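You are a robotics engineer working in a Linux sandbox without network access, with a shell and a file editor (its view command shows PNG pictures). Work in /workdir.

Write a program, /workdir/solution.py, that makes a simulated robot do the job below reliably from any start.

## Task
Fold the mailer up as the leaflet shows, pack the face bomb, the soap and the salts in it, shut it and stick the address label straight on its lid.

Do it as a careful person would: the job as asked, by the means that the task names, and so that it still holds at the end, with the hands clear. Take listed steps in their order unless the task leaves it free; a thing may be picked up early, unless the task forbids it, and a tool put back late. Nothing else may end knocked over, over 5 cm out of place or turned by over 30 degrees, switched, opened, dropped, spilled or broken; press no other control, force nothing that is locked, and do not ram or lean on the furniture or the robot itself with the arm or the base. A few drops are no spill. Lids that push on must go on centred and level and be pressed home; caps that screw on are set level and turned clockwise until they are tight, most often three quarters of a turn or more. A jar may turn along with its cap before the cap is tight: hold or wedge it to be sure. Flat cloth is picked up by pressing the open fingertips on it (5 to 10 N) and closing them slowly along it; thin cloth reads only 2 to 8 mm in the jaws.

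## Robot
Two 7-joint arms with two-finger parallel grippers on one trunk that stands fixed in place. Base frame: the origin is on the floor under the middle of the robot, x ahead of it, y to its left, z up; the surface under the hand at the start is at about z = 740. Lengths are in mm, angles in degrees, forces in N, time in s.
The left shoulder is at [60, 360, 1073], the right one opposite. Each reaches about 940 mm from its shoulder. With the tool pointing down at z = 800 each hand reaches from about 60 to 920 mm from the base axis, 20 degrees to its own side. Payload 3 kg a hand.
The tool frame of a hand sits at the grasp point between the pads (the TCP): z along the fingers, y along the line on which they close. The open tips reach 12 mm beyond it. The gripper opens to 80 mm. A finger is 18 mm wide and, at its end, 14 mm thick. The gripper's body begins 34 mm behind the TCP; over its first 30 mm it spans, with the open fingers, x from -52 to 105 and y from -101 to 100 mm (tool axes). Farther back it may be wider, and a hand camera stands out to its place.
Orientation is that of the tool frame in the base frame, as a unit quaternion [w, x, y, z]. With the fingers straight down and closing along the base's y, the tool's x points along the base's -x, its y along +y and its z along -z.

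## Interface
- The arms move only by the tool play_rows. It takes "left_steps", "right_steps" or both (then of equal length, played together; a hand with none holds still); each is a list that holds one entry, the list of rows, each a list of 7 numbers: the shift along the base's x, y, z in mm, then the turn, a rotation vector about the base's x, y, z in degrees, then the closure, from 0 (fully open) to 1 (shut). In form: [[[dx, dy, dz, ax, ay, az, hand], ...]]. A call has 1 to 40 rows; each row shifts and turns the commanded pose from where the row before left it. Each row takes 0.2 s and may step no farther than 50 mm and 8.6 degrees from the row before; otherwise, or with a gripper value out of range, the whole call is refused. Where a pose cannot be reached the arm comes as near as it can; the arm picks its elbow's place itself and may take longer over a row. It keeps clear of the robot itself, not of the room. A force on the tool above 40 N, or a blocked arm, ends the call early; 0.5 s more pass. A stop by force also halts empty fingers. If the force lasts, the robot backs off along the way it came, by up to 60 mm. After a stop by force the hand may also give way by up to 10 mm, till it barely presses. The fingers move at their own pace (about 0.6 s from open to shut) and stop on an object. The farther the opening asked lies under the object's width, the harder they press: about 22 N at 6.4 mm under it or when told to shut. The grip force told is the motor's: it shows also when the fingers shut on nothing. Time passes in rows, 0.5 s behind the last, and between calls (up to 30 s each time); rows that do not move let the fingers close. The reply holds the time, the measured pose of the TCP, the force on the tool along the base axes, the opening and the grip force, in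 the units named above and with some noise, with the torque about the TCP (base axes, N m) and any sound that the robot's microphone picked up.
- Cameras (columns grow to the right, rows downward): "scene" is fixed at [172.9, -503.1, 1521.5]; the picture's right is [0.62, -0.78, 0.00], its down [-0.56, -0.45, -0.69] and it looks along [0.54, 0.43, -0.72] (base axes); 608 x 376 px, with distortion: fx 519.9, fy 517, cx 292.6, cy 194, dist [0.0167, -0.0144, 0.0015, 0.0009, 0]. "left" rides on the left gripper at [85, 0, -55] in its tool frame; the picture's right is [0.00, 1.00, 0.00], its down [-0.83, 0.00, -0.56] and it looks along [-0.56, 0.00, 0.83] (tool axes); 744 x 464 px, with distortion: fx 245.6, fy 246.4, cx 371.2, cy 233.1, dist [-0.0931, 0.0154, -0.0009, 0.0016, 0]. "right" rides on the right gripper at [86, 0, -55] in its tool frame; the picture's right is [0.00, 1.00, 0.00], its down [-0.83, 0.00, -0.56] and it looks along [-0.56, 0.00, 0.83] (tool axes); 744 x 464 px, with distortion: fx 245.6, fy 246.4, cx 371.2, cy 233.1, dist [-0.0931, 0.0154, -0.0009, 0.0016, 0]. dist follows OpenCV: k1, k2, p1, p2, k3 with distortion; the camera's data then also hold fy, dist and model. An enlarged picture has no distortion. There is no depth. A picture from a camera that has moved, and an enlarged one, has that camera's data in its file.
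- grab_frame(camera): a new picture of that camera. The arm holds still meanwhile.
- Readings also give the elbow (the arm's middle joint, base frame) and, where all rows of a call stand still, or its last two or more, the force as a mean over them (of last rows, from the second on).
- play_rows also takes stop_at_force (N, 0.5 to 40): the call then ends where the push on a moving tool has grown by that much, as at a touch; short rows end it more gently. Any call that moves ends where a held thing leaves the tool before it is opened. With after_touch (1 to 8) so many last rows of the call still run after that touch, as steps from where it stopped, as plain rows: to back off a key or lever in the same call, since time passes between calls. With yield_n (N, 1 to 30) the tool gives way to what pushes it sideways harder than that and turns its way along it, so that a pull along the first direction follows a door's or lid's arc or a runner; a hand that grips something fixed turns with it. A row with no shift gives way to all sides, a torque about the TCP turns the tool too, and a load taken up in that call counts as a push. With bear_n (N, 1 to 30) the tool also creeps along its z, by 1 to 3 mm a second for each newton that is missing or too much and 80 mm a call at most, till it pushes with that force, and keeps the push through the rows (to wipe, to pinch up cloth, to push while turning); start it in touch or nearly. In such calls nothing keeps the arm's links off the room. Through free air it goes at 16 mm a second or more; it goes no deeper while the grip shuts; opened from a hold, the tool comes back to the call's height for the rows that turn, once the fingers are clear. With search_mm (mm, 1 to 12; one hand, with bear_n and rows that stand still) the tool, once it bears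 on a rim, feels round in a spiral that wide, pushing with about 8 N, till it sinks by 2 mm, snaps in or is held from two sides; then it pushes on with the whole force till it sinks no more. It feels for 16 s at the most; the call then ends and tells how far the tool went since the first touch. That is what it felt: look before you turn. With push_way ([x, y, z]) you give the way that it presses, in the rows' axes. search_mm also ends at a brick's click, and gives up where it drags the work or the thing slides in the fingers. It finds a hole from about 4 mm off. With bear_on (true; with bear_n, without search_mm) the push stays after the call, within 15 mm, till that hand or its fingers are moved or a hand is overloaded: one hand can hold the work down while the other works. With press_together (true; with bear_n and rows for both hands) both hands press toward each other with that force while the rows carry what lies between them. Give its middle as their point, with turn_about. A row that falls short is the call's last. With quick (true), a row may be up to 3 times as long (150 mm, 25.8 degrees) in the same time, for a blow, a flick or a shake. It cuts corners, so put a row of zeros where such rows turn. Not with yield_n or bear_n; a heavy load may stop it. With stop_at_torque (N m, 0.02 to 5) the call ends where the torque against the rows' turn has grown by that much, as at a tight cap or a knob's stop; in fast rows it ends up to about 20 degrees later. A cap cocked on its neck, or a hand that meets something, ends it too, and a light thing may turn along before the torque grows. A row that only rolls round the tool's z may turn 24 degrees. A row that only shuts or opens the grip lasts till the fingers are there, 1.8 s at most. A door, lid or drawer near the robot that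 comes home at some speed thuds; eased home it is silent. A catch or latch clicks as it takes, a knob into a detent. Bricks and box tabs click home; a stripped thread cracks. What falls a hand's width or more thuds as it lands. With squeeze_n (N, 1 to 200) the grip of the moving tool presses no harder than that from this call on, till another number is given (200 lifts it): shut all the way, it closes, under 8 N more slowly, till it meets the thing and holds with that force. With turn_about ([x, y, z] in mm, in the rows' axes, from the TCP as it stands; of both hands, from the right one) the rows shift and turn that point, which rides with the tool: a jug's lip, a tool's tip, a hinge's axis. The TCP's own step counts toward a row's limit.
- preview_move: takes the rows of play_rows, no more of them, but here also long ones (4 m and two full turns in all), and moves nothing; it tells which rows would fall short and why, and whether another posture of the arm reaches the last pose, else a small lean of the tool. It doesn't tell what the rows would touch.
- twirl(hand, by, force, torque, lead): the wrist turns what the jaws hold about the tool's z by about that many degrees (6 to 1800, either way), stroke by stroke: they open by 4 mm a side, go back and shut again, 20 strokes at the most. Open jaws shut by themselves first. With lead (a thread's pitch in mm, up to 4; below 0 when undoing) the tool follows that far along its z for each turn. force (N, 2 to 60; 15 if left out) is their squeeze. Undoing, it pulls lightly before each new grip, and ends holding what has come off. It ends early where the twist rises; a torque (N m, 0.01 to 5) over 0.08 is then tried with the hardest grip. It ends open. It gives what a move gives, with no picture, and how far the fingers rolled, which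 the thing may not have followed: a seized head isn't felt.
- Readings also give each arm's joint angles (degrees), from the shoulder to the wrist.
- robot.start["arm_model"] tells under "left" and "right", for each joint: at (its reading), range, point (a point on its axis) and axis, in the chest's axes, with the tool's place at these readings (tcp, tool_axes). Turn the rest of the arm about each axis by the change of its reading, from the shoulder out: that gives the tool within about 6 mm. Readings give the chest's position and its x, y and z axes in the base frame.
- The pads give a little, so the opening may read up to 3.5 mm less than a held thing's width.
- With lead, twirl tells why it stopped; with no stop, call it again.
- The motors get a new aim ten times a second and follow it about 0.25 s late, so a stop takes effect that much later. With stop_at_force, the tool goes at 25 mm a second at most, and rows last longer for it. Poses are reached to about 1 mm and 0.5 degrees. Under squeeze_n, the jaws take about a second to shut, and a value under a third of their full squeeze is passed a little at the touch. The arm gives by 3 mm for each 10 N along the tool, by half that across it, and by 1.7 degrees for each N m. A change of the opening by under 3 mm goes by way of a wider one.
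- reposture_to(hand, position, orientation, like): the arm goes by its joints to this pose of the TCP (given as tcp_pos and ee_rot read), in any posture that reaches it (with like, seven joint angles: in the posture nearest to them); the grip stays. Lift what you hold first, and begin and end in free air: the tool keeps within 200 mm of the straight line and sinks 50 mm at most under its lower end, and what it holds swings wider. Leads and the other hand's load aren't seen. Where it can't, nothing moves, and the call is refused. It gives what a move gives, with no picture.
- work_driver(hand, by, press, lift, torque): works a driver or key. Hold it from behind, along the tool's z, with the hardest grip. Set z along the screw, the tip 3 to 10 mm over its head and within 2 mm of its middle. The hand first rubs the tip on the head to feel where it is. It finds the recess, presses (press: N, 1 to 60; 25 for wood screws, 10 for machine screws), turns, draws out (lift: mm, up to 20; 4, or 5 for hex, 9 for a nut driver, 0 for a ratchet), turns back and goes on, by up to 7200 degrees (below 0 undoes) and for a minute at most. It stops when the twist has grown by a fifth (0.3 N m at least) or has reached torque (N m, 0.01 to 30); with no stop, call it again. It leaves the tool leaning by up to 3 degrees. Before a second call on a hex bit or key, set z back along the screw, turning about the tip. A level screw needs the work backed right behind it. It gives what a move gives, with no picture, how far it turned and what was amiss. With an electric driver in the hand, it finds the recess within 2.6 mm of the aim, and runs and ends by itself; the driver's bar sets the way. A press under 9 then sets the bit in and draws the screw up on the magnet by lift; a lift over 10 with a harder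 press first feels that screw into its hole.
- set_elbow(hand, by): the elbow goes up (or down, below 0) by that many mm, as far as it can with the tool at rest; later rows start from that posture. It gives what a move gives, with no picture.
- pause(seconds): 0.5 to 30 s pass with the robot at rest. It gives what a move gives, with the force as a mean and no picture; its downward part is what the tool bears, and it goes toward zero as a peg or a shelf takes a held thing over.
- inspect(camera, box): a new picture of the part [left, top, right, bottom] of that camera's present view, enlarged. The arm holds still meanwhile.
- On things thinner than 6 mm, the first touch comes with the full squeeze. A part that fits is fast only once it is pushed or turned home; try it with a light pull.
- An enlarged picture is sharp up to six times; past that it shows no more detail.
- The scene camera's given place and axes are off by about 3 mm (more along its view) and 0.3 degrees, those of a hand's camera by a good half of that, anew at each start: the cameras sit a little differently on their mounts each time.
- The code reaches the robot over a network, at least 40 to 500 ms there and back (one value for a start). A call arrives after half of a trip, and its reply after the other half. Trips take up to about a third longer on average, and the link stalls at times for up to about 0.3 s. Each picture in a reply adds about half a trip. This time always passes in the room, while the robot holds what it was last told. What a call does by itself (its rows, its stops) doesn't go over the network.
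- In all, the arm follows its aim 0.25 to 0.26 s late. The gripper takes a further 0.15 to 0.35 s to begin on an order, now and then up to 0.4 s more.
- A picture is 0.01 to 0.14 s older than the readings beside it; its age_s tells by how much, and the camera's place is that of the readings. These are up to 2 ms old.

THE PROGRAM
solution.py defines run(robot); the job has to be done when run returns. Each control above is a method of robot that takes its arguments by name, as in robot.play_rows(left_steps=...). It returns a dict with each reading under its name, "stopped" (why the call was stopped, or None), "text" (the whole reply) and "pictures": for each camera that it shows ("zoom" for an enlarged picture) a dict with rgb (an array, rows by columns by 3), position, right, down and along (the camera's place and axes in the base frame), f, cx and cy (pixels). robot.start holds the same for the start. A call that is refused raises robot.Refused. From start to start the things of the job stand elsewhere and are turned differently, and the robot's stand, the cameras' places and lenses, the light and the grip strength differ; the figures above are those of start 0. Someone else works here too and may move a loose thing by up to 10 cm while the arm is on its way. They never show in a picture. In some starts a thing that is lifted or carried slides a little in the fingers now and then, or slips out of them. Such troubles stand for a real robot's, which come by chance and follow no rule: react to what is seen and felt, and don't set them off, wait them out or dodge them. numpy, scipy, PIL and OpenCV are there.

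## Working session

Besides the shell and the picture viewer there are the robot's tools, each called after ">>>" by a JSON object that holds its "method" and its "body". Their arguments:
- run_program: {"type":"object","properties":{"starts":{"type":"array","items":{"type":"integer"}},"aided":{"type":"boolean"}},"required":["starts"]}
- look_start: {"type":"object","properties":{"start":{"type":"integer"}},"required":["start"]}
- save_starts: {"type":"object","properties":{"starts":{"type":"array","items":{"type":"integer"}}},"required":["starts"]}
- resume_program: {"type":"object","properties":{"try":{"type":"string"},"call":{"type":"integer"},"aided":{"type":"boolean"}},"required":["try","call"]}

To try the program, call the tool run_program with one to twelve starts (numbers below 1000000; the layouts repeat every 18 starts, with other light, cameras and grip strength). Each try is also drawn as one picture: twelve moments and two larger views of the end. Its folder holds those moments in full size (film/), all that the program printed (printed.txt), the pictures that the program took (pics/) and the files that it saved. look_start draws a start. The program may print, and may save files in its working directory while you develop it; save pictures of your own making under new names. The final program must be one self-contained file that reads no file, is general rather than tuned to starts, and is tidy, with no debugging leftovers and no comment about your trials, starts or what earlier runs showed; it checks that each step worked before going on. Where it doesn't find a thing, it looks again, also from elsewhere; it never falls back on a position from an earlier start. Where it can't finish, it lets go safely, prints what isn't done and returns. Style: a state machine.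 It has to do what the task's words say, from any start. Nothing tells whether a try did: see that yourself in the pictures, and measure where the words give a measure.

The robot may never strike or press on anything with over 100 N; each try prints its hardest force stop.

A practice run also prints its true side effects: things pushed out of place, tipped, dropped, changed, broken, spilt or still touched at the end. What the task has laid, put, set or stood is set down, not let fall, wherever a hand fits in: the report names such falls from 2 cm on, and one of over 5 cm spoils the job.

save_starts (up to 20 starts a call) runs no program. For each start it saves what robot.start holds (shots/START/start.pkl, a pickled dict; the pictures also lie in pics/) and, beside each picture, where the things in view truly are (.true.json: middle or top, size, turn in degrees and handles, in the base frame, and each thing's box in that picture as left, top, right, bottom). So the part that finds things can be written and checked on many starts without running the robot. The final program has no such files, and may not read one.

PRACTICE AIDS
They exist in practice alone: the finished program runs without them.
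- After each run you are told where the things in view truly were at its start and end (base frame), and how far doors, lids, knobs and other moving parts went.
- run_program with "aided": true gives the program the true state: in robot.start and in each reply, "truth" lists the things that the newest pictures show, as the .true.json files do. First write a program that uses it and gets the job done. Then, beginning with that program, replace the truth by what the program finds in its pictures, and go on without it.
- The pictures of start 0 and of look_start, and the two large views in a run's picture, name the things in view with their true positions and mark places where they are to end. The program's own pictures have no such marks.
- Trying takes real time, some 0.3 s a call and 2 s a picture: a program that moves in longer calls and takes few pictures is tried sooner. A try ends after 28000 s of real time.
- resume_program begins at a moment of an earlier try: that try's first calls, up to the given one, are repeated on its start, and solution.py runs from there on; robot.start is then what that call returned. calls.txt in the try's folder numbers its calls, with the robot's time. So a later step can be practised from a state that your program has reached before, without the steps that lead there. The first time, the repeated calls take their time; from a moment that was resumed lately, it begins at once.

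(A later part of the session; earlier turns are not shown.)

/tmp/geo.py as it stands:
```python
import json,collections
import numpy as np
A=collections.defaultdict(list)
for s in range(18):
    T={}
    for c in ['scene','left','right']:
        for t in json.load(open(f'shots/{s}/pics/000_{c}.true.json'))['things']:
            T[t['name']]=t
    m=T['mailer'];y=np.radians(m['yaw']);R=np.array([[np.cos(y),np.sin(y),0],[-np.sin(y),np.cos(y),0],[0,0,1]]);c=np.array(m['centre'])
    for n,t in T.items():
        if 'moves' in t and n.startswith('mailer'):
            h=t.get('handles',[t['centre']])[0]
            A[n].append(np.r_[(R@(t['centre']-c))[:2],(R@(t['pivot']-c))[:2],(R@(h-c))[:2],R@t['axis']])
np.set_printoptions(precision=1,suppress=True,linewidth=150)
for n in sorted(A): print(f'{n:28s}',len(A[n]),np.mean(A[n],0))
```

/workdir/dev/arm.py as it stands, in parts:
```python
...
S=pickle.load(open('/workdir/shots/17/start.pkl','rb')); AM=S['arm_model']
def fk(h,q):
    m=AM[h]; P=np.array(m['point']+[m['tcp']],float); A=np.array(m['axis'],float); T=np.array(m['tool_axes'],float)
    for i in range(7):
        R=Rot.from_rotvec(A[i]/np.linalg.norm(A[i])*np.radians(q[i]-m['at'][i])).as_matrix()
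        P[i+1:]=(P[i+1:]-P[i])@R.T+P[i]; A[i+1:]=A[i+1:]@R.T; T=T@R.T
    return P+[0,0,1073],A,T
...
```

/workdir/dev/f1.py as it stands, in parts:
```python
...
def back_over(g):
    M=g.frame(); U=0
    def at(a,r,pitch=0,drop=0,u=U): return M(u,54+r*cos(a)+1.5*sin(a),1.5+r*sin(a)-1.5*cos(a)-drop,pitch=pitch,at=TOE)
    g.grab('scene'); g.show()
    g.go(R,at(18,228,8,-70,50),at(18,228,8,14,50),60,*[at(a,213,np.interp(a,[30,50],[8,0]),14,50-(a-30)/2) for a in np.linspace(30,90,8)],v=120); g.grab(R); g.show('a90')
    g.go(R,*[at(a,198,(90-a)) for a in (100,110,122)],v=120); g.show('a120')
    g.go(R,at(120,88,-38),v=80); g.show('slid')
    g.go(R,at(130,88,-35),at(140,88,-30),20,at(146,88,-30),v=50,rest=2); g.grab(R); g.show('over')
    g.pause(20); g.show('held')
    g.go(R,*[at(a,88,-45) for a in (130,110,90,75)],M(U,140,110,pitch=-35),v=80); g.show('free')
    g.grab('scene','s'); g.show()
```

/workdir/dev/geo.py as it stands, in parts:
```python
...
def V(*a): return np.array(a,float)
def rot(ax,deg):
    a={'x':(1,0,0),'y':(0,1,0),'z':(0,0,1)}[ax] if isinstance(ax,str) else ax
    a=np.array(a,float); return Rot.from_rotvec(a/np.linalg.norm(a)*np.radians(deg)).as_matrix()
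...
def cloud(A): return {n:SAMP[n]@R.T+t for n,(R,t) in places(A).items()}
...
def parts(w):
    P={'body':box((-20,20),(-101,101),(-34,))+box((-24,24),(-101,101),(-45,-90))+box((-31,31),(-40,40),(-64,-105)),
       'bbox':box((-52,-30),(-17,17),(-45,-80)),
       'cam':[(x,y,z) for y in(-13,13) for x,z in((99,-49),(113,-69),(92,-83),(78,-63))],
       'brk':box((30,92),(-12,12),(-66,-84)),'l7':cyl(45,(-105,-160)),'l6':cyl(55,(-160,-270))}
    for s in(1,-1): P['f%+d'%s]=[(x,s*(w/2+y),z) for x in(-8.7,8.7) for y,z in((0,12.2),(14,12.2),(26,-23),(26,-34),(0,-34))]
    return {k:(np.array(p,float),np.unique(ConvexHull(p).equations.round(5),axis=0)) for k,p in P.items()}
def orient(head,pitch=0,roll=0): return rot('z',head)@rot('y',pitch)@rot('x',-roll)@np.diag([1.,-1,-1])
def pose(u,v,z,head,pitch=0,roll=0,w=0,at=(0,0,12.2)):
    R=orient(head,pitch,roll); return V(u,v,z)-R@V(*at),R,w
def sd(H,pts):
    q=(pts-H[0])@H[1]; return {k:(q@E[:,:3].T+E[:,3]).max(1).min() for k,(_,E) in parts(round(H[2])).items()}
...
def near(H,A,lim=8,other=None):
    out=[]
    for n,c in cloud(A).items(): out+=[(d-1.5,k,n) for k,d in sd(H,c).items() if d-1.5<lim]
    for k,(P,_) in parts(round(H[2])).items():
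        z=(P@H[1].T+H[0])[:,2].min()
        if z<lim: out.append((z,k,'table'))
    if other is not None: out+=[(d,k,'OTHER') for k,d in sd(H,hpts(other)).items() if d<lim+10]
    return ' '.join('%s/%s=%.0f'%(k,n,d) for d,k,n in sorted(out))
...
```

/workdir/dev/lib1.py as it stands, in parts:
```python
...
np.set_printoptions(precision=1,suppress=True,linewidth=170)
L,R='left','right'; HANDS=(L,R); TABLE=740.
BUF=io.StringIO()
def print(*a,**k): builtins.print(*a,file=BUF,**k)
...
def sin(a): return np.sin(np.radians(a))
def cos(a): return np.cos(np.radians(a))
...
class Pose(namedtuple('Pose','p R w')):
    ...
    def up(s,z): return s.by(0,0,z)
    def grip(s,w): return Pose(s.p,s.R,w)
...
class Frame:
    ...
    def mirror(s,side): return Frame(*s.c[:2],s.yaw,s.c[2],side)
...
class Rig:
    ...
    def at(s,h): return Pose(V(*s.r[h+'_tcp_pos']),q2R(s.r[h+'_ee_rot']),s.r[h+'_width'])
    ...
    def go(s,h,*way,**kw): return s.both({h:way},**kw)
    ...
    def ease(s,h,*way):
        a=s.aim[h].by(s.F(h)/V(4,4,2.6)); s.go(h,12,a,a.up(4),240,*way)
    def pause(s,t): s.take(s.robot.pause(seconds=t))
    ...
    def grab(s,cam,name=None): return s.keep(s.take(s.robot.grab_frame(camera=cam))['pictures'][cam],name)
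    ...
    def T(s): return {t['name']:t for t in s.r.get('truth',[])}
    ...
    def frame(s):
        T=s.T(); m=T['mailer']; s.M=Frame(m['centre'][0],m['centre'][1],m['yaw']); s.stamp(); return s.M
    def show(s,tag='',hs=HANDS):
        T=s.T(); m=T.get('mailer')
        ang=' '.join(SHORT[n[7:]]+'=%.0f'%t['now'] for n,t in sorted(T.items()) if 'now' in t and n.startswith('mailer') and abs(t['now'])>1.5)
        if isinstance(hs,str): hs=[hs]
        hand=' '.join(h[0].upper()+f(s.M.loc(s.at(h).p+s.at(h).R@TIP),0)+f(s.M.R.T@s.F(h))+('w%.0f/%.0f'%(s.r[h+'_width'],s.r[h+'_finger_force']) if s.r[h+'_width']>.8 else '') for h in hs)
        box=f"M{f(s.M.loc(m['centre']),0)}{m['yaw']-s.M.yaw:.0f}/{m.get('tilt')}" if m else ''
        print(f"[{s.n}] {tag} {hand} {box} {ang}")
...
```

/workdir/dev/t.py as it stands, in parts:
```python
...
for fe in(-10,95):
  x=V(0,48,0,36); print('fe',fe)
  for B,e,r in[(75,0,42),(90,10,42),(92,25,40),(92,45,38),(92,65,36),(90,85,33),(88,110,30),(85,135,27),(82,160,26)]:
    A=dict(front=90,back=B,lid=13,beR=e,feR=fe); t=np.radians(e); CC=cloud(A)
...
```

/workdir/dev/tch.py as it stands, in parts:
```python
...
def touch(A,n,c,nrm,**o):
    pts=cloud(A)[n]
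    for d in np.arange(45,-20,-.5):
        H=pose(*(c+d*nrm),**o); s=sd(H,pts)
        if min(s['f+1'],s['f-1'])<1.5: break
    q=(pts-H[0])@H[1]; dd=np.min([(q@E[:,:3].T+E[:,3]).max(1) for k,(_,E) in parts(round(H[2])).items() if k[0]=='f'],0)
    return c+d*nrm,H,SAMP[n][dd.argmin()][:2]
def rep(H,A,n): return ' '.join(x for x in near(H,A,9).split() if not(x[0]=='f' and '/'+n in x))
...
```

```bash
cd /workdir/dev; sed -i 's/x=V(0,48,0,36)/x=V(-90,35,10,30)/; s/(82,160,26)\]:/(82,160,26)][::-1]:/' t.py; python3 t.py
```

```text
fe -10
160 [74. 37. 36.] [-102.   34.    6.] [131.  93.] bbox/lid=4 brk/front=6 bbox/wingR=7 f+1/back=8 cam/front=9
135 [85. 25. 36.] [-99.  35.   7.] [128.  93.] 
110 [100.  20.  36.] [-94.  36.   5.] [130. 102.] 
85 [118.  23.  36.] [-91.  39.   6.] [143.  95.] bbox/wingR=9
65 [131.  31.  36.] [-87.  43.   9.] [141.  96.] bbox/wingR=3 brk/feR=7
45 [140.  45.  35.] [-79.  45.  10.] [140.  96.] bbox/wingR=-2 cam/table=6 cam/inR=8
25 [141.  57.  36.] [-66.  40.  20.] [139.  97.] cam/inR=8 body/wingR=8
10 [140.  69.  36.] [-52.  41.  18.] [141.  96.] body/wingR=7
0 [137.  86.  36.] [-50.  34.  29.] [138.  98.] body/wingR=6
fe 95
160 [73. 38. 33.] [-95.  31.   5.] [131.  90.] bbox/lid=2 bbox/wingR=3 brk/front=5 f+1/back=8 f-1/back=8
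135 [85. 26. 36.] [-92.  31.   6.] [131.  96.] bbox/wingR=7 bbox/lid=7
110 [100.  20.  36.] [-93.  32.   8.] [129. 102.] bbox/wingR=8 bbox/lid=8 f+1/feR=8
85 [117.  23.  36.] [-95.  37.  12.] [142.  95.] bbox/wingR=8
65 [131.  31.  36.] [-97.  42.  17.] [138.  98.] bbox/wingR=4
45 [136.  41.  35.] [-93.  34.  29.] [136.  99.] 
25 [141.  58.  36.] [-90.  38.  27.] [133. 100.] body/wingR=3 cam/inR=7
10 [141.  72.  36.] [-82.  40.  26.] [133. 100.] body/wingR=-3 cam/inR=5
0 [137.  88.  36.] [-77.  34.  30.] [132. 101.] body/wingR=-1
```

```bash
cd /workdir/dev; cat > t.py <<'E'
from tch import *
HL=pose(-45,-54,36,180,22,w=3)
print(near(HL,dict(front=90,back=85,lid=13),15))
for B,e,w in[(75,0,(175,100,50,-45,34,29)),(75,0,(137,96,36,-45,34,29)),(90,10,(140,69,36,-52,38,24)),(92,25,(140,57,36,-66,38,26)),(92,45,(136,42,36,-85,35,28)),(92,65,(129,31,36,-92,38,20)),(90,85,(117,23,36,-92,38,10)),(88,110,(100,20,36,-94,36,5)),(85,135,(85,25,35,-99,35,7)),(82,160,(74,37,35,-102,34,6))]:
    print(e,near(pose(*w),dict(front=90,back=B,lid=13,beR=e,feR=-10),9,HL))
for e,w in[(115,(108,-17,22,-70,0)),(140,(91,-18,22,-80,0)),(160,(76,-29,22,-90,0)),(160,(76,-29,22,-90,0,12))]:
    print(e,near(pose(*w),dict(front=90,back=80,lid=13,beR=95,feR=e),9,HL))
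E
python3 t.py
```

```text
body/lid=-1 f-1/front=-0 f+1/front=0 body/wingL=1 body/front=9 body/back=10
0 
0 body/wingR=1 f+1/beR=8
10 f+1/beR=1 body/wingR=5
25 f+1/beR=1 body/wingR=7 cam/inR=7
45 f+1/beR=1 bbox/wingR=9
65 bbox/wingR=-0 f+1/beR=1
85 f+1/beR=-0 bbox/wingR=8
110 f+1/beR=-1
135 f+1/beR=-0 body/OTHER=3 f-1/beR=6
160 f+1/beR=-0 f-1/beR=4 bbox/lid=5 brk/front=5 body/OTHER=6 bbox/wingR=7 cam/front=8 f+1/back=8
115 f+1/feR=-0 body/front=7
140 f+1/feR=-0 body/front=7 body/OTHER=10
160 body/OTHER=-7 f+1/feR=-0 f-1/feR=6 body/front=7
160 f+1/feR=1 body/front=5 f-1/feR=6 body/feR=6 body/OTHER=9
```

```bash
cd /workdir/dev; python3 - <<'E'
s=open('f1.py').read()
a=s.index("    g.go(R,*[at(a,88,-45) for a in (130")
s=s[:a]+'''    back_leave(g)
def back_leave(g):
    M=g.M
    g.go(R,M(0,12,76,pitch=-42),M(10,56,88,pitch=-45),M(110,90,90,pitch=-45),M(200,90,100,pitch=-40),M(210,90,110,-45,20,20),v=120); g.grab('scene'); g.show('free')
def pinch_front(g,h,side):
    M=g.frame().mirror(side); hold=M(55,-56.5,36,0,26,-4,w=34)
    g.go(h,hold.up(60),100,hold); g.go(h,hold.grip(0)); g.go(h,10,hold.grip(0).up(-2),rest=2); g.show('pinch',h)
BACK_EAR=[(180,100,55,-45,34,29),(137,94,36,-45,34,29),(140,69,36,-52,38,24),(140,57,36,-66,38,26),(136,42,36,-85,35,28),(128,30,36,-92,38,20),(117,23,36,-92,38,10),(100,20,36,-94,36,7),(85,25,35,-99,35,10),(74,37,35,-102,34,10)]
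FRONT_EAR=[(134,-85,80,-90,0,0),(134,-85,22,-90,0,0),(137,-56,22,-80,0,4),(135,-44,22,-75,0,8),(128,-30,22,-70,0,12),(117,-20,22,-70,0,14),(103,-16,22,-75,0,14),(88,-18,23,-82,0,14),(74,-29,24,-90,0,14)]
def ears(g,h,side):
    M=g.frame().mirror(side); P=[M(*p) for p in BACK_EAR]
    g.go(h,P[0],80,P[1]); g.grab(h,'e0'); g.show()
    for k in(4,7,10): g.go(h,*P[k-3:k],v=60,rest=2); g.show()
    g.pause(8); g.show('held')
    g.go(h,*P[8:4:-1],M(135,15,70,-90,35,15),M(134,-30,80,-90,10,5),v=80); g.show('free')
    P=[M(*p) for p in FRONT_EAR]
    g.go(h,P[0],100,P[1]); g.grab(h,'e1')
    for k in(5,7,9): g.go(h,*P[k-3:k],v=60,rest=2); g.show()
    g.pause(8); g.show('held')
    g.go(h,*P[7:3:-1],M(140,-25,90),v=80); g.grab(h,'e2'); g.show('free')
'''
open('f1.py','w').write(s)
E
cat > m.py <<'E'
def main(g):
    back_leave(g); g.ease(L,g.aim[L].up(100)); g.show(); pinch_front(g,L,-1); ears(g,R,1)
E
./mk lib1.py f1.py m.py @30:45
```

```text
030_start17 45 133.8
```

>>> {"method": "resume_program", "body": {"try": "030_start17", "call": 45, "aided": true}}

```text
start 17: the program ran to its end; ended at 153 s after 10 calls; force stops 0; side effects: order box front is still touched; order box right back ear is still touched; picture: runs/031_start17/film.png
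truly, at the start (base frame, mm): mailer middle [548.0, -18.0, 741.0], turned -97.0 degrees; face bomb middle [472.0, 265.0, 756.0], turned -139.0 degrees; mailer inside top [552.0, -18.0, 743.0], turned -97.0 degrees; soap middle [556.0, 278.0, 754.0], turned -81.0 degrees; salts middle [640.0, 292.0, 755.0], turned -81.0 degrees; address label middle [600.0, -459.0, 815.0], turned -70.0 degrees; mailer right wall top middle [530.0, -177.0, 741.0], turned to 0.0 degrees (shut 90.0, open 0.0); mailer right inner wall middle [526.0, -208.0, 741.0], turned to 0.0 degrees (shut 90.0, open 0.0); mailer right outer wall middle [533.0, -144.0, 741.0], turned to -0.0 degrees (shut 90.0, open 0.0); mailer right front ear middle [453.0, -126.0, 741.0], turned to -0.0 degrees (shut 90.0, open 0.0); mailer right back ear middle [616.0, -145.0, 741.0], turned to 0.0 degrees (shut 90.0, open 0.0); mailer right lid wing middle [700.0, -144.0, 741.0], turned to 0.0 degrees (shut 90.0, open 0.0); mailer front wall middle [466.0, -8.0, 741.0], turned to 0.0 degrees (shut 90.0, open 0.0); mailer back wall middle [631.0, -27.0, 741.0], turned to -0.0 degrees (shut 90.0, open 0.0); order pan middle [556.0, 278.0, 745.0], turned -81.0 degrees; mailer lid middle [712.0, -37.0, 741.0], turned to -0.0 degrees (shut 90.0, open 0.0)
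truly, at the end (base frame, mm): mailer middle [544.0, -42.0, 743.0], turned -93.0 degrees; face bomb middle [472.0, 265.0, 756.0], turned -139.0 degrees; mailer inside top [548.0, -42.0, 744.0], turned -93.0 degrees; soap middle [556.0, 278.0, 754.0], turned -81.0 degrees; salts middle [640.0, 292.0, 755.0], turned -81.0 degrees; address label middle [600.0, -459.0, 815.0], turned -70.0 degrees; mailer right back ear middle [576.0, -156.0, 771.0], turned to 41.0 degrees (shut 90.0, open 0.0); mailer left front ear middle [491.0, 80.0, 769.0], turned to -11.3 degrees (shut 90.0, open 0.0); mailer right outer wall middle [537.0, -169.0, 743.0], turned to 0.0 degrees (shut 90.0, open 0.0); mailer right wall top middle [535.0, -201.0, 743.0], turned to 0.0 degrees (shut 90.0, open 0.0); mailer right inner wall middle [533.0, -233.0, 743.0], turned to 0.0 degrees (shut 90.0, open 0.0); mailer right lid wing middle [581.0, -152.0, 854.0], turned to -0.0 degrees (shut 90.0, open 0.0); mailer left outer wall middle [552.0, 86.0, 742.0], turned to 0.4 degrees (shut 90.0, open 0.0); mailer front wall middle [489.0, -38.0, 770.0], turned to 87.4 degrees (shut 90.0, open 0.0); mailer right front ear middle [477.0, -156.0, 769.0], turned to -11.2 degrees (shut 90.0, open 0.0); mailer left wall top middle [554.0, 118.0, 743.0], turned to -0.1 degrees (shut 90.0, open 0.0)
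truly, parts that move: mailer right wall top turns from 90 (shut) to 0 (open) degrees: 0 at the start, 0 to 0 on the way, 0 at the end; mailer right inner wall turns from 90 (shut) to 0 (open) degrees: 0 at the start, 0 to 0 on the way, 0 at the end; mailer right outer wall turns from 90 (shut) to 0 (open) degrees: -0 at the start, -0 to -0 on the way, 0 at the end; mailer right front ear turns from 90 (shut) to 0 (open) degrees: -0 at the start, -11.4 to -0 on the way, -11.2 at the end; mailer right back ear turns from 90 (shut) to 0 (open) degrees: 0 at the start, -0.7 to 41 on the way, 41 at the end; mailer right lid wing turns from 90 (shut) to 0 (open) degrees: 0 at the start, 0 to 0 on the way, -0 at the end; mailer front wall turns from 90 (shut) to 0 (open) degrees: 0 at the start, 0 to 87.4 on the way, 87.4 at the end; mailer back wall turns from 90 (shut) to 0 (open) degrees: -0 at the start, -0 to 139.1 on the way, 79.6 at the end
```

```bash
cd /workdir; ./last 2 0.8 e0 e1 e2
```

```text
/workdir/runs/031_start17
[47] free L(-176,1,6)(-0.2,-2.8,29.0)w66/0 R(210,89,111)(-0.4,-0.4,0.6) M(-1,-2,2)-1/0 B=83 feL=-11
[48]  L(-175,-1,93)(-0.3,-0.0,0.3)w66/0 R(210,89,111)(-0.2,0.4,0.3) M(0,-4,1)0/0 feL=-11 lid=13
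[51] pinch L(-54,-56,38)(0.1,-0.7,4.8)w3/41 M(23,3,2)2/0 B=80 F=86 feL=-11 lid=12
[53]  L(-79,-56,38)(1.1,0.1,3.8)w3/41 R(138,93,37)(-0.0,0.5,0.6) M(0,0,2)0/0 F=86 feL=-11
[54]  L(-80,-56,38)(-0.5,-1.0,5.6)w3/41 R(139,56,36)(1.0,0.4,-0.0) M(0,-1,2)-1/0 F=87 feL=-11 beR=20
   > 55 right hand out of reach, approached as far as the arm can: row 4 (row 4: joint 6 at its end (1 is at the shoulder); short by 7.0 mm and 6.0 degrees)
[55] ABORT L(-80,-56,38)(-0.5,-1.1,5.1)w3/41 R(135,40,37)(-0.1,0.7,-1.0) M(0,-1,3)0/1 F=87 feL=-11 beR=41 feR=-11ls: cannot access 'e1.png': No such file or directory
ls: cannot access 'e2.png': No such file or directory
```

```bash
cd /workdir/dev; cat > jl.py <<'E'
import pickle,glob,sys
d=glob.glob('/workdir/runs/%03d_*'%int(sys.argv[1]))[0]; h={'L':'left','R':'right'}[sys.argv[2]]; last=None
import numpy as np
for e in pickle.load(open(d+'/S.pkl','rb'))['log']:
    if h+'_elbow' in e and (len(sys.argv)<4 or e['n']>=int(sys.argv[3])):
        q=np.array(e[h+'_joint angles'])
        if last is None or np.abs(q-last).max()>4: print(e['n'],q.round().astype(int),np.round(e[h+'_elbow']).astype(int),np.round(e[h+'_tcp_pos']).astype(int)); last=q
E
python3 jl.py 30 R; python3 jl.py 31 R; python3 jl.py 31 L; python3 -c "
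from arm import *
print(AM['left']['range'])"
```

```text
17 [-42  81  87 132 -85  82  96] [ 350 -507 1114] [436 -36 862]
18 [-23  84  80  73 -87  77  55] [ 383 -407 1091] [ 779 -108  853]
26 [ -6  88  63  49 -75  65  39] [ 381 -322 1048] [819 -91 756]
28 [-18  83  58  65 -53  44  35] [ 384 -391 1070] [815 -96 775]
29 [-24  73  62  78 -53  45  41] [ 373 -423 1128] [790 -93 855]
30 [-40  56  71 107 -52  41  53] [ 322 -480 1228] [679 -84 950]
31 [-19  57  59  69 -47  78  41] [ 358 -389 1208] [ 776 -159  974]
39 [-26  45  68 104 -47  65  63] [ 314 -399 1273] [609 -45 954]
41 [-23  57  69  99 -28  82  60] [ 347 -398 1223] [512 -14 918]
42 [-12  70  59  78 -30  88  52] [ 378 -356 1140] [572 -22 825]
43 [-16  66  59  93 -36  75  57] [ 374 -379 1161] [543 -18 802]
46 [ 10  85  54  27 -27 115  41] [ 364 -239 1054] [632 -27 832]
46 [-67  70  74 122 -57  45  -6] [ 255 -609 1162] [ 618 -242  862]
52 [-61  84  66 116 -55  34 -23] [ 279 -599 1071] [ 631 -193  786]
54 [-34  52  31 127 -71 -20  26] [ 328 -489 1213] [ 589 -191  784]
55 [-30  48  40 142  -8 -32 -11] [ 329 -453 1237] [ 572 -185  786]
46 [   3   34   17  126   38   20 -114] [ 300  324 1290] [565 161 757]
48 [   3   21   16  131   34   28 -108] [ 247  326 1340] [563 160 844]
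49 [   7   31   30  132   54    8 -116] [ 276  291 1308] [494  45 789]
[[-164.0, 164.0], [-99.0, 99.0], [-164.0, 164.0], [6.0, 174.0], [-164.0, 164.0], [-33.0, 179.0], [-209.0, 119.0]]
```

View /workdir/runs/031_start17/film.png

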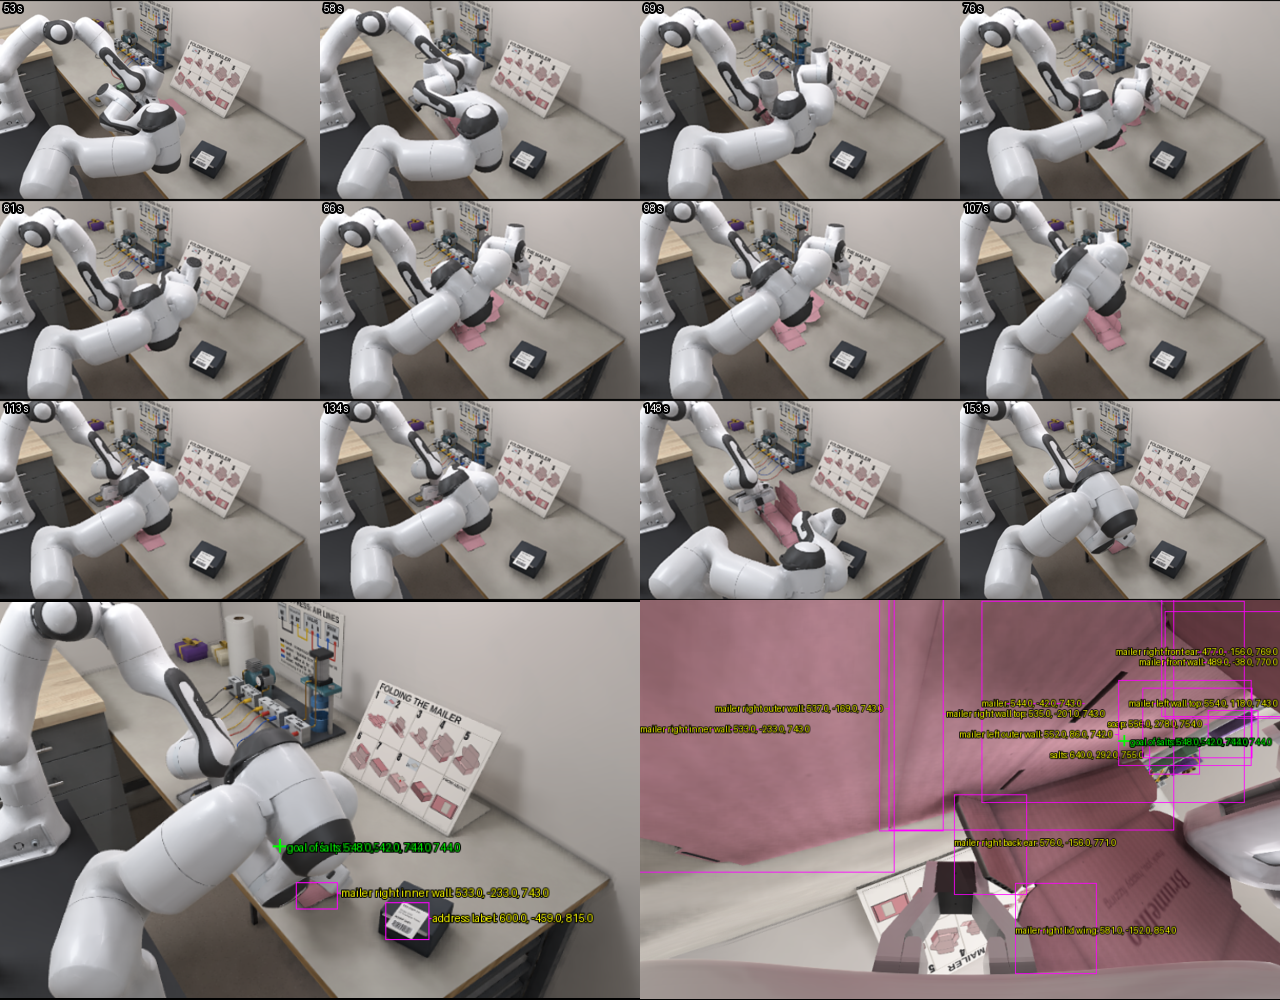

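```bash
cd /workdir/dev
cat >> arm.py <<'E'
from scipy.optimize import least_squares
def ik0(h,p,R,fix=(4,0.)):
    q0=np.array(AM[h]['at'],float); free=[i for i in range(7) if i!=fix[0]]
    def res(x):
        q=q0.copy(); q[free]=x; q[fix[0]]=fix[1]; P,A,T=fk(h,q)
        return np.r_[P[7]-p,200*(T[2]-R[:,2]),.001*(x-q0[free])]
    s=least_squares(res,q0[free]+[0,30,0,0,-20,0]); q=q0.copy(); q[free]=s.x; q[fix[0]]=fix[1]
    return q,np.linalg.norm(s.fun[:6])
E
cat > t.py <<'E'
from arm import *
from geo import pose,rot,V
np.set_printoptions(precision=0,suppress=True)
W=[(137,94,36,-45,34,29),(140,69,36,-52,38,24),(140,57,36,-66,38,26),(136,42,36,-85,35,28),(128,30,36,-92,38,20),(117,23,36,-92,38,10),(100,20,36,-94,36,7),(74,37,35,-102,34,10),(32,-75,45,-90,35,0),(200,0,70,0,35,0)]
for x,y,yaw in[(545,-42,-95),(545,0,-90),(590,-40,-90),(590,0,-90),(630,-40,-90),(590,-40,-75),(590,-40,-110)]:
    Rm=rot('z',yaw); out=[]
    for w in W:
        p,R,_=pose(*w); q,e=ik0('right',V(x,y,740)+Rm@p,Rm@R); out.append(q[5] if e<1 else np.nan)
    print(x,y,yaw,np.array(out))
E
python3 t.py
```

```text
545 -42 -95 [ 18.  -3. -17. -34. -45. -37. -28. -21. -14.  14.]
545 0 -90 [ 21.   1. -14. -30. -41. -34. -26. -19. -14.  17.]
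590 -40 -90 [ 29.   9.  -5. -22. -36. -33. -26. -20. -18.  25.]
590 0 -90 [ 27.   6.  -8. -24. -36. -30. -23. -16. -13.  22.]
630 -40 -90 [ 35.  14.  -1. -17. -31. -29. -22. -16. -16.  28.]
590 -40 -75 [ 49.  28.  14.  -3. -23. -28. -26. -21. -29.  42.]
590 -40 -110 [  3. -18. -32. -43. -41. -25. -16.  -9.   3.  -1.]
```

```bash
cd /workdir/dev; cat >> geo.py <<'E'
def j6(H,M=(548,-18,-97),sh=-360):
    Rm=rot('z',M[2]); z=Rm@H[1][:,2]; P=V(M[0],M[1],740)+Rm@H[0]-207*z; S=V(60,sh,1073)
    n=S-P; n-=z*(n@z); W=P+88*n/np.linalg.norm(n)-S; d=np.linalg.norm(W)
    return np.degrees(np.arccos(W@z/d)-np.arccos(min(1,(392.8**2+d*d-326.6**2)/(2*392.8*d))))-12.1,d
def softclr(H,C,skip):
    m=[]
    for n,c in C:
        s=sd(H,c); m+=[d-1.5 for k,d in s.items() if not(k[0]=='f' and n==skip)]
    m+=[(P@H[1].T+H[0])[:,2].min()-3 for k,(P,_) in parts(0).items() if k[0]!='f']
    return -3*np.log(np.exp(-np.array(m)/3).sum())
E
cat > t.py <<'E'
from tch import *
from scipy.optimize import minimize
WP=[(78,0,42),(85,10,42),(88,25,41),(90,45,40),(90,65,38),(88,85,36),(86,110,32),(84,135,28),(80,160,26)]
X=np.array([(-45,34,29,36),(-52,38,24,36),(-60,38,24,36),(-70,38,20,36),(-80,38,10,36),(-88,36,6,36),(-94,35,7,36),(-99,35,10,35),(-102,34,10,35)],float)
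D=[]
for B,e,r in WP:
    A=dict(front=88,back=B,lid=12,beR=e,feR=-10); t=np.radians(e); CC=cloud(A)
    rest=np.vstack([CC[n] for n in('front','back','lid','wingR','feR')]); rest=rest[rest[:,0]>-30][::2]
    D.append((A,[('o',rest),('beR',CC['beR'])],V(np.sin(t),np.cos(t),0),V(95+r*np.cos(t),54-r*np.sin(t),0)))
for it in range(5):
  for i,(A,C,nrm,c) in enumerate(D):
    nb=[X[j] for j in(i-1,i+1) if 0<=j<len(X)]
    def cost(y):
        R=orient(*y[:3]); d=8.7*abs(R[:,0]@nrm)+15*abs(R[:,1]@nrm)+1.5
        H=pose(*(c+d*nrm+V(0,0,y[3])),*y[:3])
        return -min(10,softclr(H,C,'beR'))+max(0,y[3]-36)*2+sum((((y-x)/V(20,12,14,6))**2).sum() for x in nb)+2*max(0,-24-j6(H)[0])
    X[i]=minimize(cost,X[i],method='Powell',options=dict(maxfev=200,xtol=.5,ftol=.01)).x
for (B,e,r),(A,C,nrm,c),x in zip(WP,D,X):
    p,H,k=touch(A,'beR',c+V(0,0,x[3]),nrm,head=x[0],pitch=x[1],roll=x[2])
    print(e,p,x[:3],k,rep(H,A,'beR'),'j6=%.0f'%j6(H)[0])
E
python3 t.py
```

```text
0 [137.  84.  36.] [-46.  35.  28.] [140.  96.] body/wingR=7 j6=9
10 [141.  70.  36.] [-51.  36.  27.] [142.  95.]  j6=-0
25 [141.  56.  36.] [-65.  33.  28.] [142.  95.]  j6=-12
45 [136.  39.  35.] [-80.  29.  30.] [141.  96.]  j6=-24
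65 [136.  31.  35.] [-106.   38.   10.] [137.  98.] bbox/wingR=3 brk/feR=3 body/lid=8 j6=-25
85 [120.  20.  36.] [-96.  36.   6.] [144.  94.]  j6=-24
110 [99. 18. 36.] [-98.  35.   7.] [133. 100.]  j6=-20
135 [84. 25. 36.] [-100.   33.    6.] [131.  96.]  j6=-15
160 [73. 38. 36.] [-101.   32.    6.] [131.  93.] bbox/lid=5 cam/front=7 brk/front=7 bbox/wingR=7 f+1/back=8 j6=-10
```

```bash
cd /workdir/dev; python3 - <<'E'
import re
s=open('f1.py').read()
s=re.sub(r"BACK_EAR=.*","BACK_EAR=[(180,100,55,-45,34,28),(137,94,36,-45,34,28),(140,69,36,-51,36,27),(140,55,36,-65,33,28),(135,38,35,-80,28,29),(127,26,35,-93,31,20),(116,20,36,-97,35,7),(99,18,36,-98,35,7),(84,25,36,-100,33,9),(73,38,36,-101,32,9)]",s)
s=s.replace("g.go(h,hold.up(60),100,hold); g.go(h,hold.grip(0))","g.go(h,M(175,-75,96,0,26,-4,w=34),M(55,-75,96,0,26,-4,w=34),hold.up(40),100,hold); g.go(h,hold.grip(0))")
open('f1.py','w').write(s)
E
./mk lib1.py f1.py m.py @30:45
```

```text
030_start17 45 133.8
```

>>> {"method": "resume_program", "body": {"try": "030_start17", "call": 45, "aided": true}}

```text
start 17: the program ran to its end; ended at 188 s after 21 calls; force stops 0; side effects: order box front is still touched; picture: runs/032_start17/film.png
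truly, at the start (base frame, mm): mailer middle [548.0, -18.0, 741.0], turned -97.0 degrees; face bomb middle [472.0, 265.0, 756.0], turned -139.0 degrees; mailer inside top [552.0, -18.0, 743.0], turned -97.0 degrees; soap middle [556.0, 278.0, 754.0], turned -81.0 degrees; salts middle [640.0, 292.0, 755.0], turned -81.0 degrees; address label middle [600.0, -459.0, 815.0], turned -70.0 degrees; mailer right wall top middle [530.0, -177.0, 741.0], turned to 0.0 degrees (shut 90.0, open 0.0); mailer right inner wall middle [526.0, -208.0, 741.0], turned to 0.0 degrees (shut 90.0, open 0.0); mailer right outer wall middle [533.0, -144.0, 741.0], turned to -0.0 degrees (shut 90.0, open 0.0); mailer right front ear middle [453.0, -126.0, 741.0], turned to -0.0 degrees (shut 90.0, open 0.0); mailer right back ear middle [616.0, -145.0, 741.0], turned to 0.0 degrees (shut 90.0, open 0.0); mailer right lid wing middle [700.0, -144.0, 741.0], turned to 0.0 degrees (shut 90.0, open 0.0); mailer front wall middle [466.0, -8.0, 741.0], turned to 0.0 degrees (shut 90.0, open 0.0); mailer back wall middle [631.0, -27.0, 741.0], turned to -0.0 degrees (shut 90.0, open 0.0); order pan middle [556.0, 278.0, 745.0], turned -81.0 degrees; mailer lid middle [712.0, -37.0, 741.0], turned to -0.0 degrees (shut 90.0, open 0.0)
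truly, at the end (base frame, mm): mailer middle [545.0, -17.0, 742.0], turned -93.0 degrees; mailer inside top [549.0, -17.0, 743.0], turned -93.0 degrees; soap middle [556.0, 278.0, 754.0], turned -81.0 degrees; address label middle [600.0, -459.0, 815.0], turned -70.0 degrees; mailer left front ear middle [491.0, 104.0, 769.0], turned to -11.3 degrees (shut 90.0, open 0.0); mailer front wall middle [489.0, -14.0, 770.0], turned to 86.5 degrees (shut 90.0, open 0.0); mailer right front ear middle [507.0, -109.0, 771.0], turned to 91.1 degrees (shut 90.0, open 0.0); mailer left outer wall middle [552.0, 110.0, 742.0], turned to 0.8 degrees (shut 90.0, open 0.0); mailer right lid wing middle [608.0, -117.0, 851.0], turned to 63.8 degrees (shut 90.0, open 0.0); mailer right back ear middle [582.0, -118.0, 776.0], turned to 81.9 degrees (shut 90.0, open 0.0); mailer right outer wall middle [537.0, -144.0, 742.0], turned to 0.0 degrees (shut 90.0, open 0.0); mailer right wall top middle [535.0, -177.0, 742.0], turned to -0.0 degrees (shut 90.0, open 0.0); mailer right inner wall middle [534.0, -208.0, 742.0], turned to -0.0 degrees (shut 90.0, open 0.0); mailer left wall top middle [554.0, 143.0, 742.0], turned to -0.1 degrees (shut 90.0, open 0.0); mailer left back ear middle [617.0, 98.0, 767.0], turned to -0.7 degrees (shut 90.0, open 0.0); mailer back wall middle [610.0, -21.0, 768.0], turned to 67.1 degrees (shut 90.0, open 0.0)
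truly, parts that move: mailer right wall top turns from 90 (shut) to 0 (open) degrees: 0 at the start, 0 to 0 on the way, -0 at the end; mailer right inner wall turns from 90 (shut) to 0 (open) degrees: 0 at the start, 0 to 0 on the way, -0 at the end; mailer right outer wall turns from 90 (shut) to 0 (open) degrees: -0 at the start, -0 to -0 on the way, 0 at the end; mailer right front ear turns from 90 (shut) to 0 (open) degrees: -0 at the start, -11.3 to 154.3 on the way, 91.1 at the end; mailer right back ear turns from 90 (shut) to 0 (open) degrees: 0 at the start, -0.7 to 139.7 on the way, 81.9 at the end; mailer right lid wing turns from 90 (shut) to 0 (open) degrees: 0 at the start, 0 to 108.3 on the way, 63.8 at the end; mailer front wall turns from 90 (shut) to 0 (open) degrees: 0 at the start, 0 to 86.7 on the way, 86.5 at the end; mailer back wall turns from 90 (shut) to 0 (open) degrees: -0 at the start, -0 to 139.1 on the way, 67.1 at the end
```

```bash
cd /workdir; ./last 2 0.8 e0 e1 e2
```

```text
/workdir/runs/032_start17
[47] free L(-176,1,6)(-0.1,-2.1,28.1)w66/0 R(210,89,111)(-0.3,-0.6,0.7) M(-1,-2,2)-1/0 feL=-11
[48]  L(-176,-1,94)(-0.2,-0.3,0.3)w66/0 R(210,89,111)(-0.2,0.4,0.2) M(0,-4,1)0/0 feL=-11
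[51] pinch L(-55,-57,39)(0.1,-0.3,5.6)w3/41 M(-2,1,2)2/0 B=82 F=86 feL=-11 lid=13
[53]  L(-54,-56,39)(1.1,0.4,5.1)w3/41 R(138,93,38)(0.6,0.2,-0.5) M(0,0,2)0/0 F=86 feL=-11
[54]  L(-55,-56,39)(-0.4,-0.7,5.5)w3/42 R(140,54,36)(0.5,0.3,-0.1) M(0,-1,2)-1/0 F=87 feL=-11 beR=22 feR=-11
[55]  L(-57,-55,39)(-3.7,0.6,5.2)w3/41 R(116,20,38)(3.0,-0.6,0.0) M(-4,3,2)1/0 F=86 feL=-11 beR=78 feR=-11 wgR=59
[56]  L(-57,-55,39)(-2.5,-0.1,5.4)w3/41 R(74,36,38)(1.9,-0.5,-0.3) M(-3,2,2)1/0 B=65 F=86 feL=-11 lid=11 beR=137 feR=-11 wgR=108
[57] held L(-56,-56,39)(-1.6,0.2,5.4)w3/41 R(74,36,38)(1.5,-0.4,-0.2) M(-1,1,2)0/0 B=63 F=86 feL=-11 lid=11 beR=140 feR=-11 wgR=64
[58] free L(-55,-56,39)(0.9,-1.0,4.8)w3/41 R(134,-31,81)(-0.5,-0.3,-0.3) M(0,0,2)0/0 F=86 feL=-11 beR=82 feR=-11 wgR=64
[61]  L(-56,-55,39)(-0.3,0.6,5.6)w3/41 R(128,-31,24)(0.6,-0.7,0.2) M(-2,2,2)0/0 B=67 F=86 feL=-11 feR=58 wgR=64
[62]  L(-56,-56,39)(-0.9,0.3,5.6)w3/40 R(103,-17,25)(0.7,-0.5,-0.5) M(-1,1,2)0/0 B=67 F=86 feL=-11 feR=99 wgR=64
[63]  L(-55,-56,39)(-1.3,-0.6,6.1)w3/41 R(74,-30,27)(0.5,0.5,-0.3) M(-1,-0,2)0/0 B=67 F=86 feL=-11 feR=154 wgR=64
[64] held L(-55,-56,39)(-0.4,-0.5,6.3)w3/41 R(74,-30,27)(0.2,0.6,0.1) M(0,-1,2)-1/0 B=67 F=87 feL=-11 feR=154 wgR=64
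[66] free L(-55,-56,39)(0.6,-2.3,6.5)w3/41 R(139,-27,92)(0.5,-0.3,-0.4) M(0,0,2)0/0 F=86 feL=-11 beR=82 feR=91 wgR=64
```

View /workdir/pics/m.png

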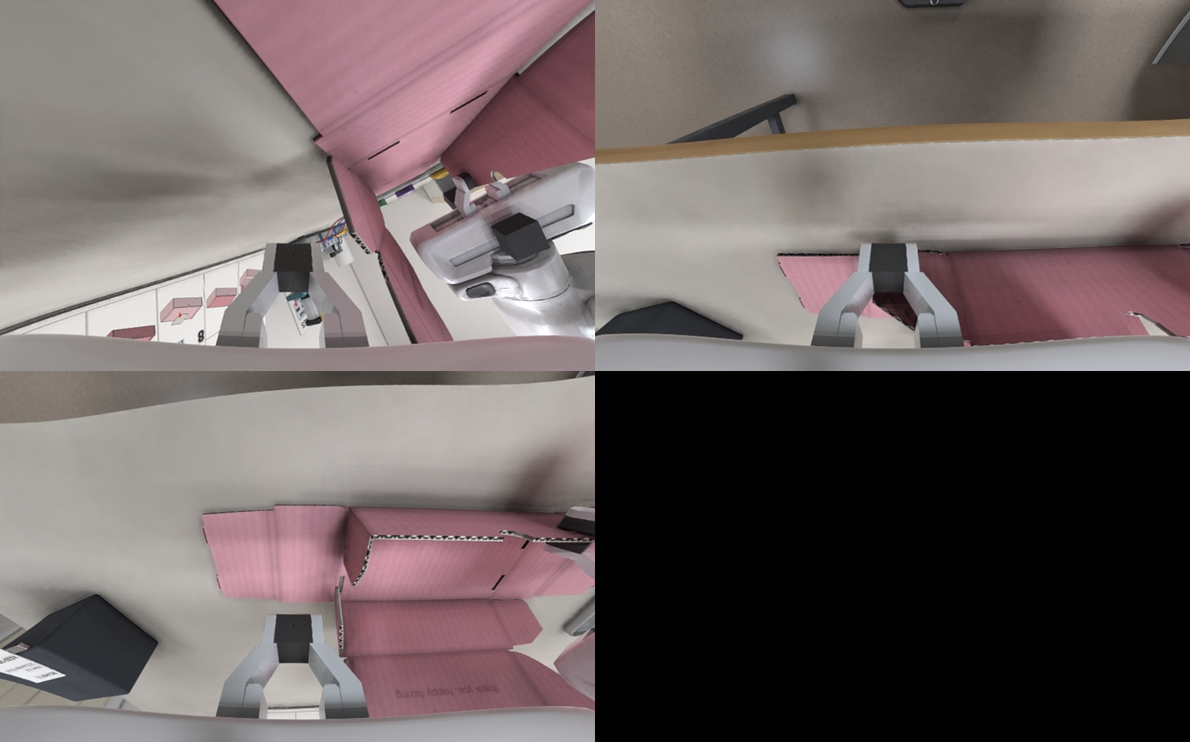

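```bash
cd /workdir/dev
cat > t.py <<'E'
from tch import *
W=[(137,94,36,-45,34,28),(140,69,36,-51,36,27),(140,55,36,-65,33,28),(136,38,35,-80,28,29),(130,26,35,-95,26,29),(124,17,35,-108,31,24),(114,16,36,-105,36,9),(99,18,36,-100,35,7)]
for e,w in zip((0,10,25,45,62,78,90,110),W):
    print(e,'j6=%.0f'%j6(pose(*w))[0],[near(pose(*w),dict(front=88,back=B,lid=13,beR=e,feR=-10),9) for B in(82,90)])
E
python3 t.py
python3 - <<'E'
import re
s=open('f1.py').read()
s=re.sub(r"BACK_EAR=.*","BACK_EAR=[(180,100,55,-45,34,28),(137,94,36,-45,34,28),(140,69,36,-51,36,27),(140,55,36,-65,33,28),(136,38,35,-80,28,29),(130,26,35,-95,26,29),(124,17,35,-108,31,24),(114,16,36,-105,36,9),(99,18,36,-100,35,7),(84,25,36,-100,33,9),(73,38,36,-101,32,9)]",s)
s=s.replace("""g.grab(h,'e0'); g.show()
    for k in(4,7,10): g.go(h,*P[k-3:k],v=60,rest=2); g.show()""","""g.grab(OTHER[h]); g.show()
    for k in range(2,11): g.go(h,P[k],v=60,rest=2); g.grab(OTHER[h],'b%d'%k); g.show('',h)""").replace("*P[8:4:-1]","*P[9:6:-1]").replace("; g.grab(h,'e1')","").replace("g.grab(h,'e2'); ","")
open('f1.py','w').write(s)
s=open('lib1.py').read().replace("HANDS=(L,R);","HANDS=(L,R); OTHER={L:R,R:L};"); open('lib1.py','w').write(s)
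E
echo 'def main(g): ears(g,R,1)' > m.py; ./mk lib1.py f1.py m.py @32:51
```

```text
0 j6=13 ['body/wingR=-5', 'body/wingR=-12']
10 j6=0 ['f+1/beR=-3', 'f+1/beR=1 body/wingR=3']
25 j6=-13 ['f+1/beR=-4 f-1/beR=7', 'f+1/beR=-0 body/wingR=6']
45 j6=-23 ['f+1/beR=-4 bbox/wingR=6 f-1/beR=6', 'f+1/beR=-1 f-1/beR=8']
62 j6=-33 ['f+1/beR=-2 f-1/beR=7 bbox/wingR=8', 'f+1/beR=-1 bbox/wingR=5 f-1/beR=8']
78 j6=-38 ['f+1/beR=1', 'f+1/beR=1 bbox/wingR=8']
90 j6=-21 ['f+1/beR=-1', 'f+1/beR=-2']
110 j6=-19 ['f+1/beR=1', 'f+1/beR=-1 bbox/lid=8 bbox/wingR=8']
032_start17 51 146.6
```

>>> {"method": "resume_program", "body": {"try": "032_start17", "call": 51, "aided": true}}

```text
start 17: the program ran to its end; ended at 157 s after 11 calls; force stops 0; side effects: order box front is still touched; order box right back ear is still touched; picture: runs/033_start17/film.png
truly, at the start (base frame, mm): mailer middle [548.0, -18.0, 741.0], turned -97.0 degrees; face bomb middle [472.0, 265.0, 756.0], turned -139.0 degrees; mailer inside top [552.0, -18.0, 743.0], turned -97.0 degrees; soap middle [556.0, 278.0, 754.0], turned -81.0 degrees; salts middle [640.0, 292.0, 755.0], turned -81.0 degrees; address label middle [600.0, -459.0, 815.0], turned -70.0 degrees; mailer right wall top middle [530.0, -177.0, 741.0], turned to 0.0 degrees (shut 90.0, open 0.0); mailer right inner wall middle [526.0, -208.0, 741.0], turned to 0.0 degrees (shut 90.0, open 0.0); mailer right outer wall middle [533.0, -144.0, 741.0], turned to -0.0 degrees (shut 90.0, open 0.0); mailer right front ear middle [453.0, -126.0, 741.0], turned to -0.0 degrees (shut 90.0, open 0.0); mailer right back ear middle [616.0, -145.0, 741.0], turned to 0.0 degrees (shut 90.0, open 0.0); mailer right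 lid wing middle [700.0, -144.0, 741.0], turned to 0.0 degrees (shut 90.0, open 0.0); mailer front wall middle [466.0, -8.0, 741.0], turned to 0.0 degrees (shut 90.0, open 0.0); mailer back wall middle [631.0, -27.0, 741.0], turned to -0.0 degrees (shut 90.0, open 0.0); order pan middle [556.0, 278.0, 745.0], turned -81.0 degrees; mailer lid middle [712.0, -37.0, 741.0], turned to -0.0 degrees (shut 90.0, open 0.0)
truly, at the end (base frame, mm): mailer middle [544.0, -17.0, 742.0], turned -94.0 degrees; mailer inside top [548.0, -17.0, 743.0], turned -94.0 degrees; address label middle [600.0, -459.0, 815.0], turned -70.0 degrees; mailer right back ear middle [572.0, -125.0, 771.0], turned to 62.9 degrees (shut 90.0, open 0.0); mailer right outer wall middle [536.0, -144.0, 742.0], turned to 0.1 degrees (shut 90.0, open 0.0); mailer right wall top middle [534.0, -177.0, 742.0], turned to 0.0 degrees (shut 90.0, open 0.0); mailer left front ear middle [491.0, 104.0, 769.0], turned to -11.3 degrees (shut 90.0, open 0.0); mailer front wall middle [489.0, -14.0, 770.0], turned to 87.1 degrees (shut 90.0, open 0.0); mailer right inner wall middle [532.0, -208.0, 742.0], turned to 0.0 degrees (shut 90.0, open 0.0); mailer right lid wing middle [586.0, -128.0, 853.0], turned to -0.0 degrees (shut 90.0, open 0.0); mailer right front ear middle [476.0, -131.0, 769.0], turned to -11.3 degrees (shut 90.0, open 0.0); mailer left outer wall middle [552.0, 110.0, 742.0], turned to 0.3 degrees (shut 90.0, open 0.0); mailer left back ear middle [607.0, 98.0, 770.0], turned to -0.7 degrees (shut 90.0, open 0.0); mailer back wall middle [599.0, -21.0, 771.0], turned to 86.9 degrees (shut 90.0, open 0.0); mailer left lid wing middle [599.0, 88.0, 853.0], turned to -0.0 degrees (shut 90.0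, open 0.0); mailer lid middle [592.0, -20.0, 852.0], turned to 11.7 degrees (shut 90.0, open 0.0)
truly, parts that move: mailer right wall top turns from 90 (shut) to 0 (open) degrees: 0 at the start, 0 to 0 on the way, 0 at the end; mailer right inner wall turns from 90 (shut) to 0 (open) degrees: 0 at the start, 0 to 0 on the way, 0 at the end; mailer right outer wall turns from 90 (shut) to 0 (open) degrees: -0 at the start, -0 to 0.1 on the way, 0.1 at the end; mailer right front ear turns from 90 (shut) to 0 (open) degrees: -0 at the start, -11.3 to -0 on the way, -11.3 at the end; mailer right back ear turns from 90 (shut) to 0 (open) degrees: 0 at the start, -0.7 to 62.9 on the way, 62.9 at the end; mailer right lid wing turns from 90 (shut) to 0 (open) degrees: 0 at the start, 0 to 0 on the way, -0 at the end; mailer front wall turns from 90 (shut) to 0 (open) degrees: 0 at the start, 0 to 88.3 on the way, 87.1 at the end; mailer back wall turns from 90 (shut) to 0 (open) degrees: -0 at the start, -0 to 139.1 on the way, 86.9 at the end
```

```bash
cd /workdir; ./last 2 0.8 b3 b5 b7 b10
```

```text
/workdir/runs/033_start17
[53]  L(-55,-56,39)(2.2,1.3,4.8)w3/41 R(138,93,38)(0.4,-0.3,-0.4) M(0,0,2)0/0 B=81 F=86 feL=-11
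[55]  R(141,68,38)(0.7,0.3,0.3) M(0,-1,2)-1/0 B=82 F=87 feL=-11 beR=10 feR=-11
[57]  R(141,54,37)(0.5,0.2,-0.1) M(0,-1,2)-1/0 B=89 F=87 feL=-11 beR=20 feR=-11
[59]  R(137,37,37)(1.1,1.3,-0.0) M(0,-1,3)-1/2 B=89 F=88 feL=-11 beR=43 feR=-11
[61]  R(130,25,37)(0.6,1.0,-0.1) M(0,-1,3)-1/1 B=88 F=88 feL=-11 beR=60 feR=-11
   > 62 right hand out of reach, approached as far as the arm can: row 1 (row 1: joint 6 at its end (1 is at the shoulder); short by 4.0 mm and 5.0 degrees)
[62] ABORT L(-55,-56,39)(0.2,-0.4,7.1)w3/41 R(130,24,37)(-0.0,0.2,-0.2) M(0,-1,2)-1/0 B=87 F=87 feL=-11 beR=63 feR=-11ls: cannot access 'b7.png': No such file or directory
ls: cannot access 'b10.png': No such file or directory
```

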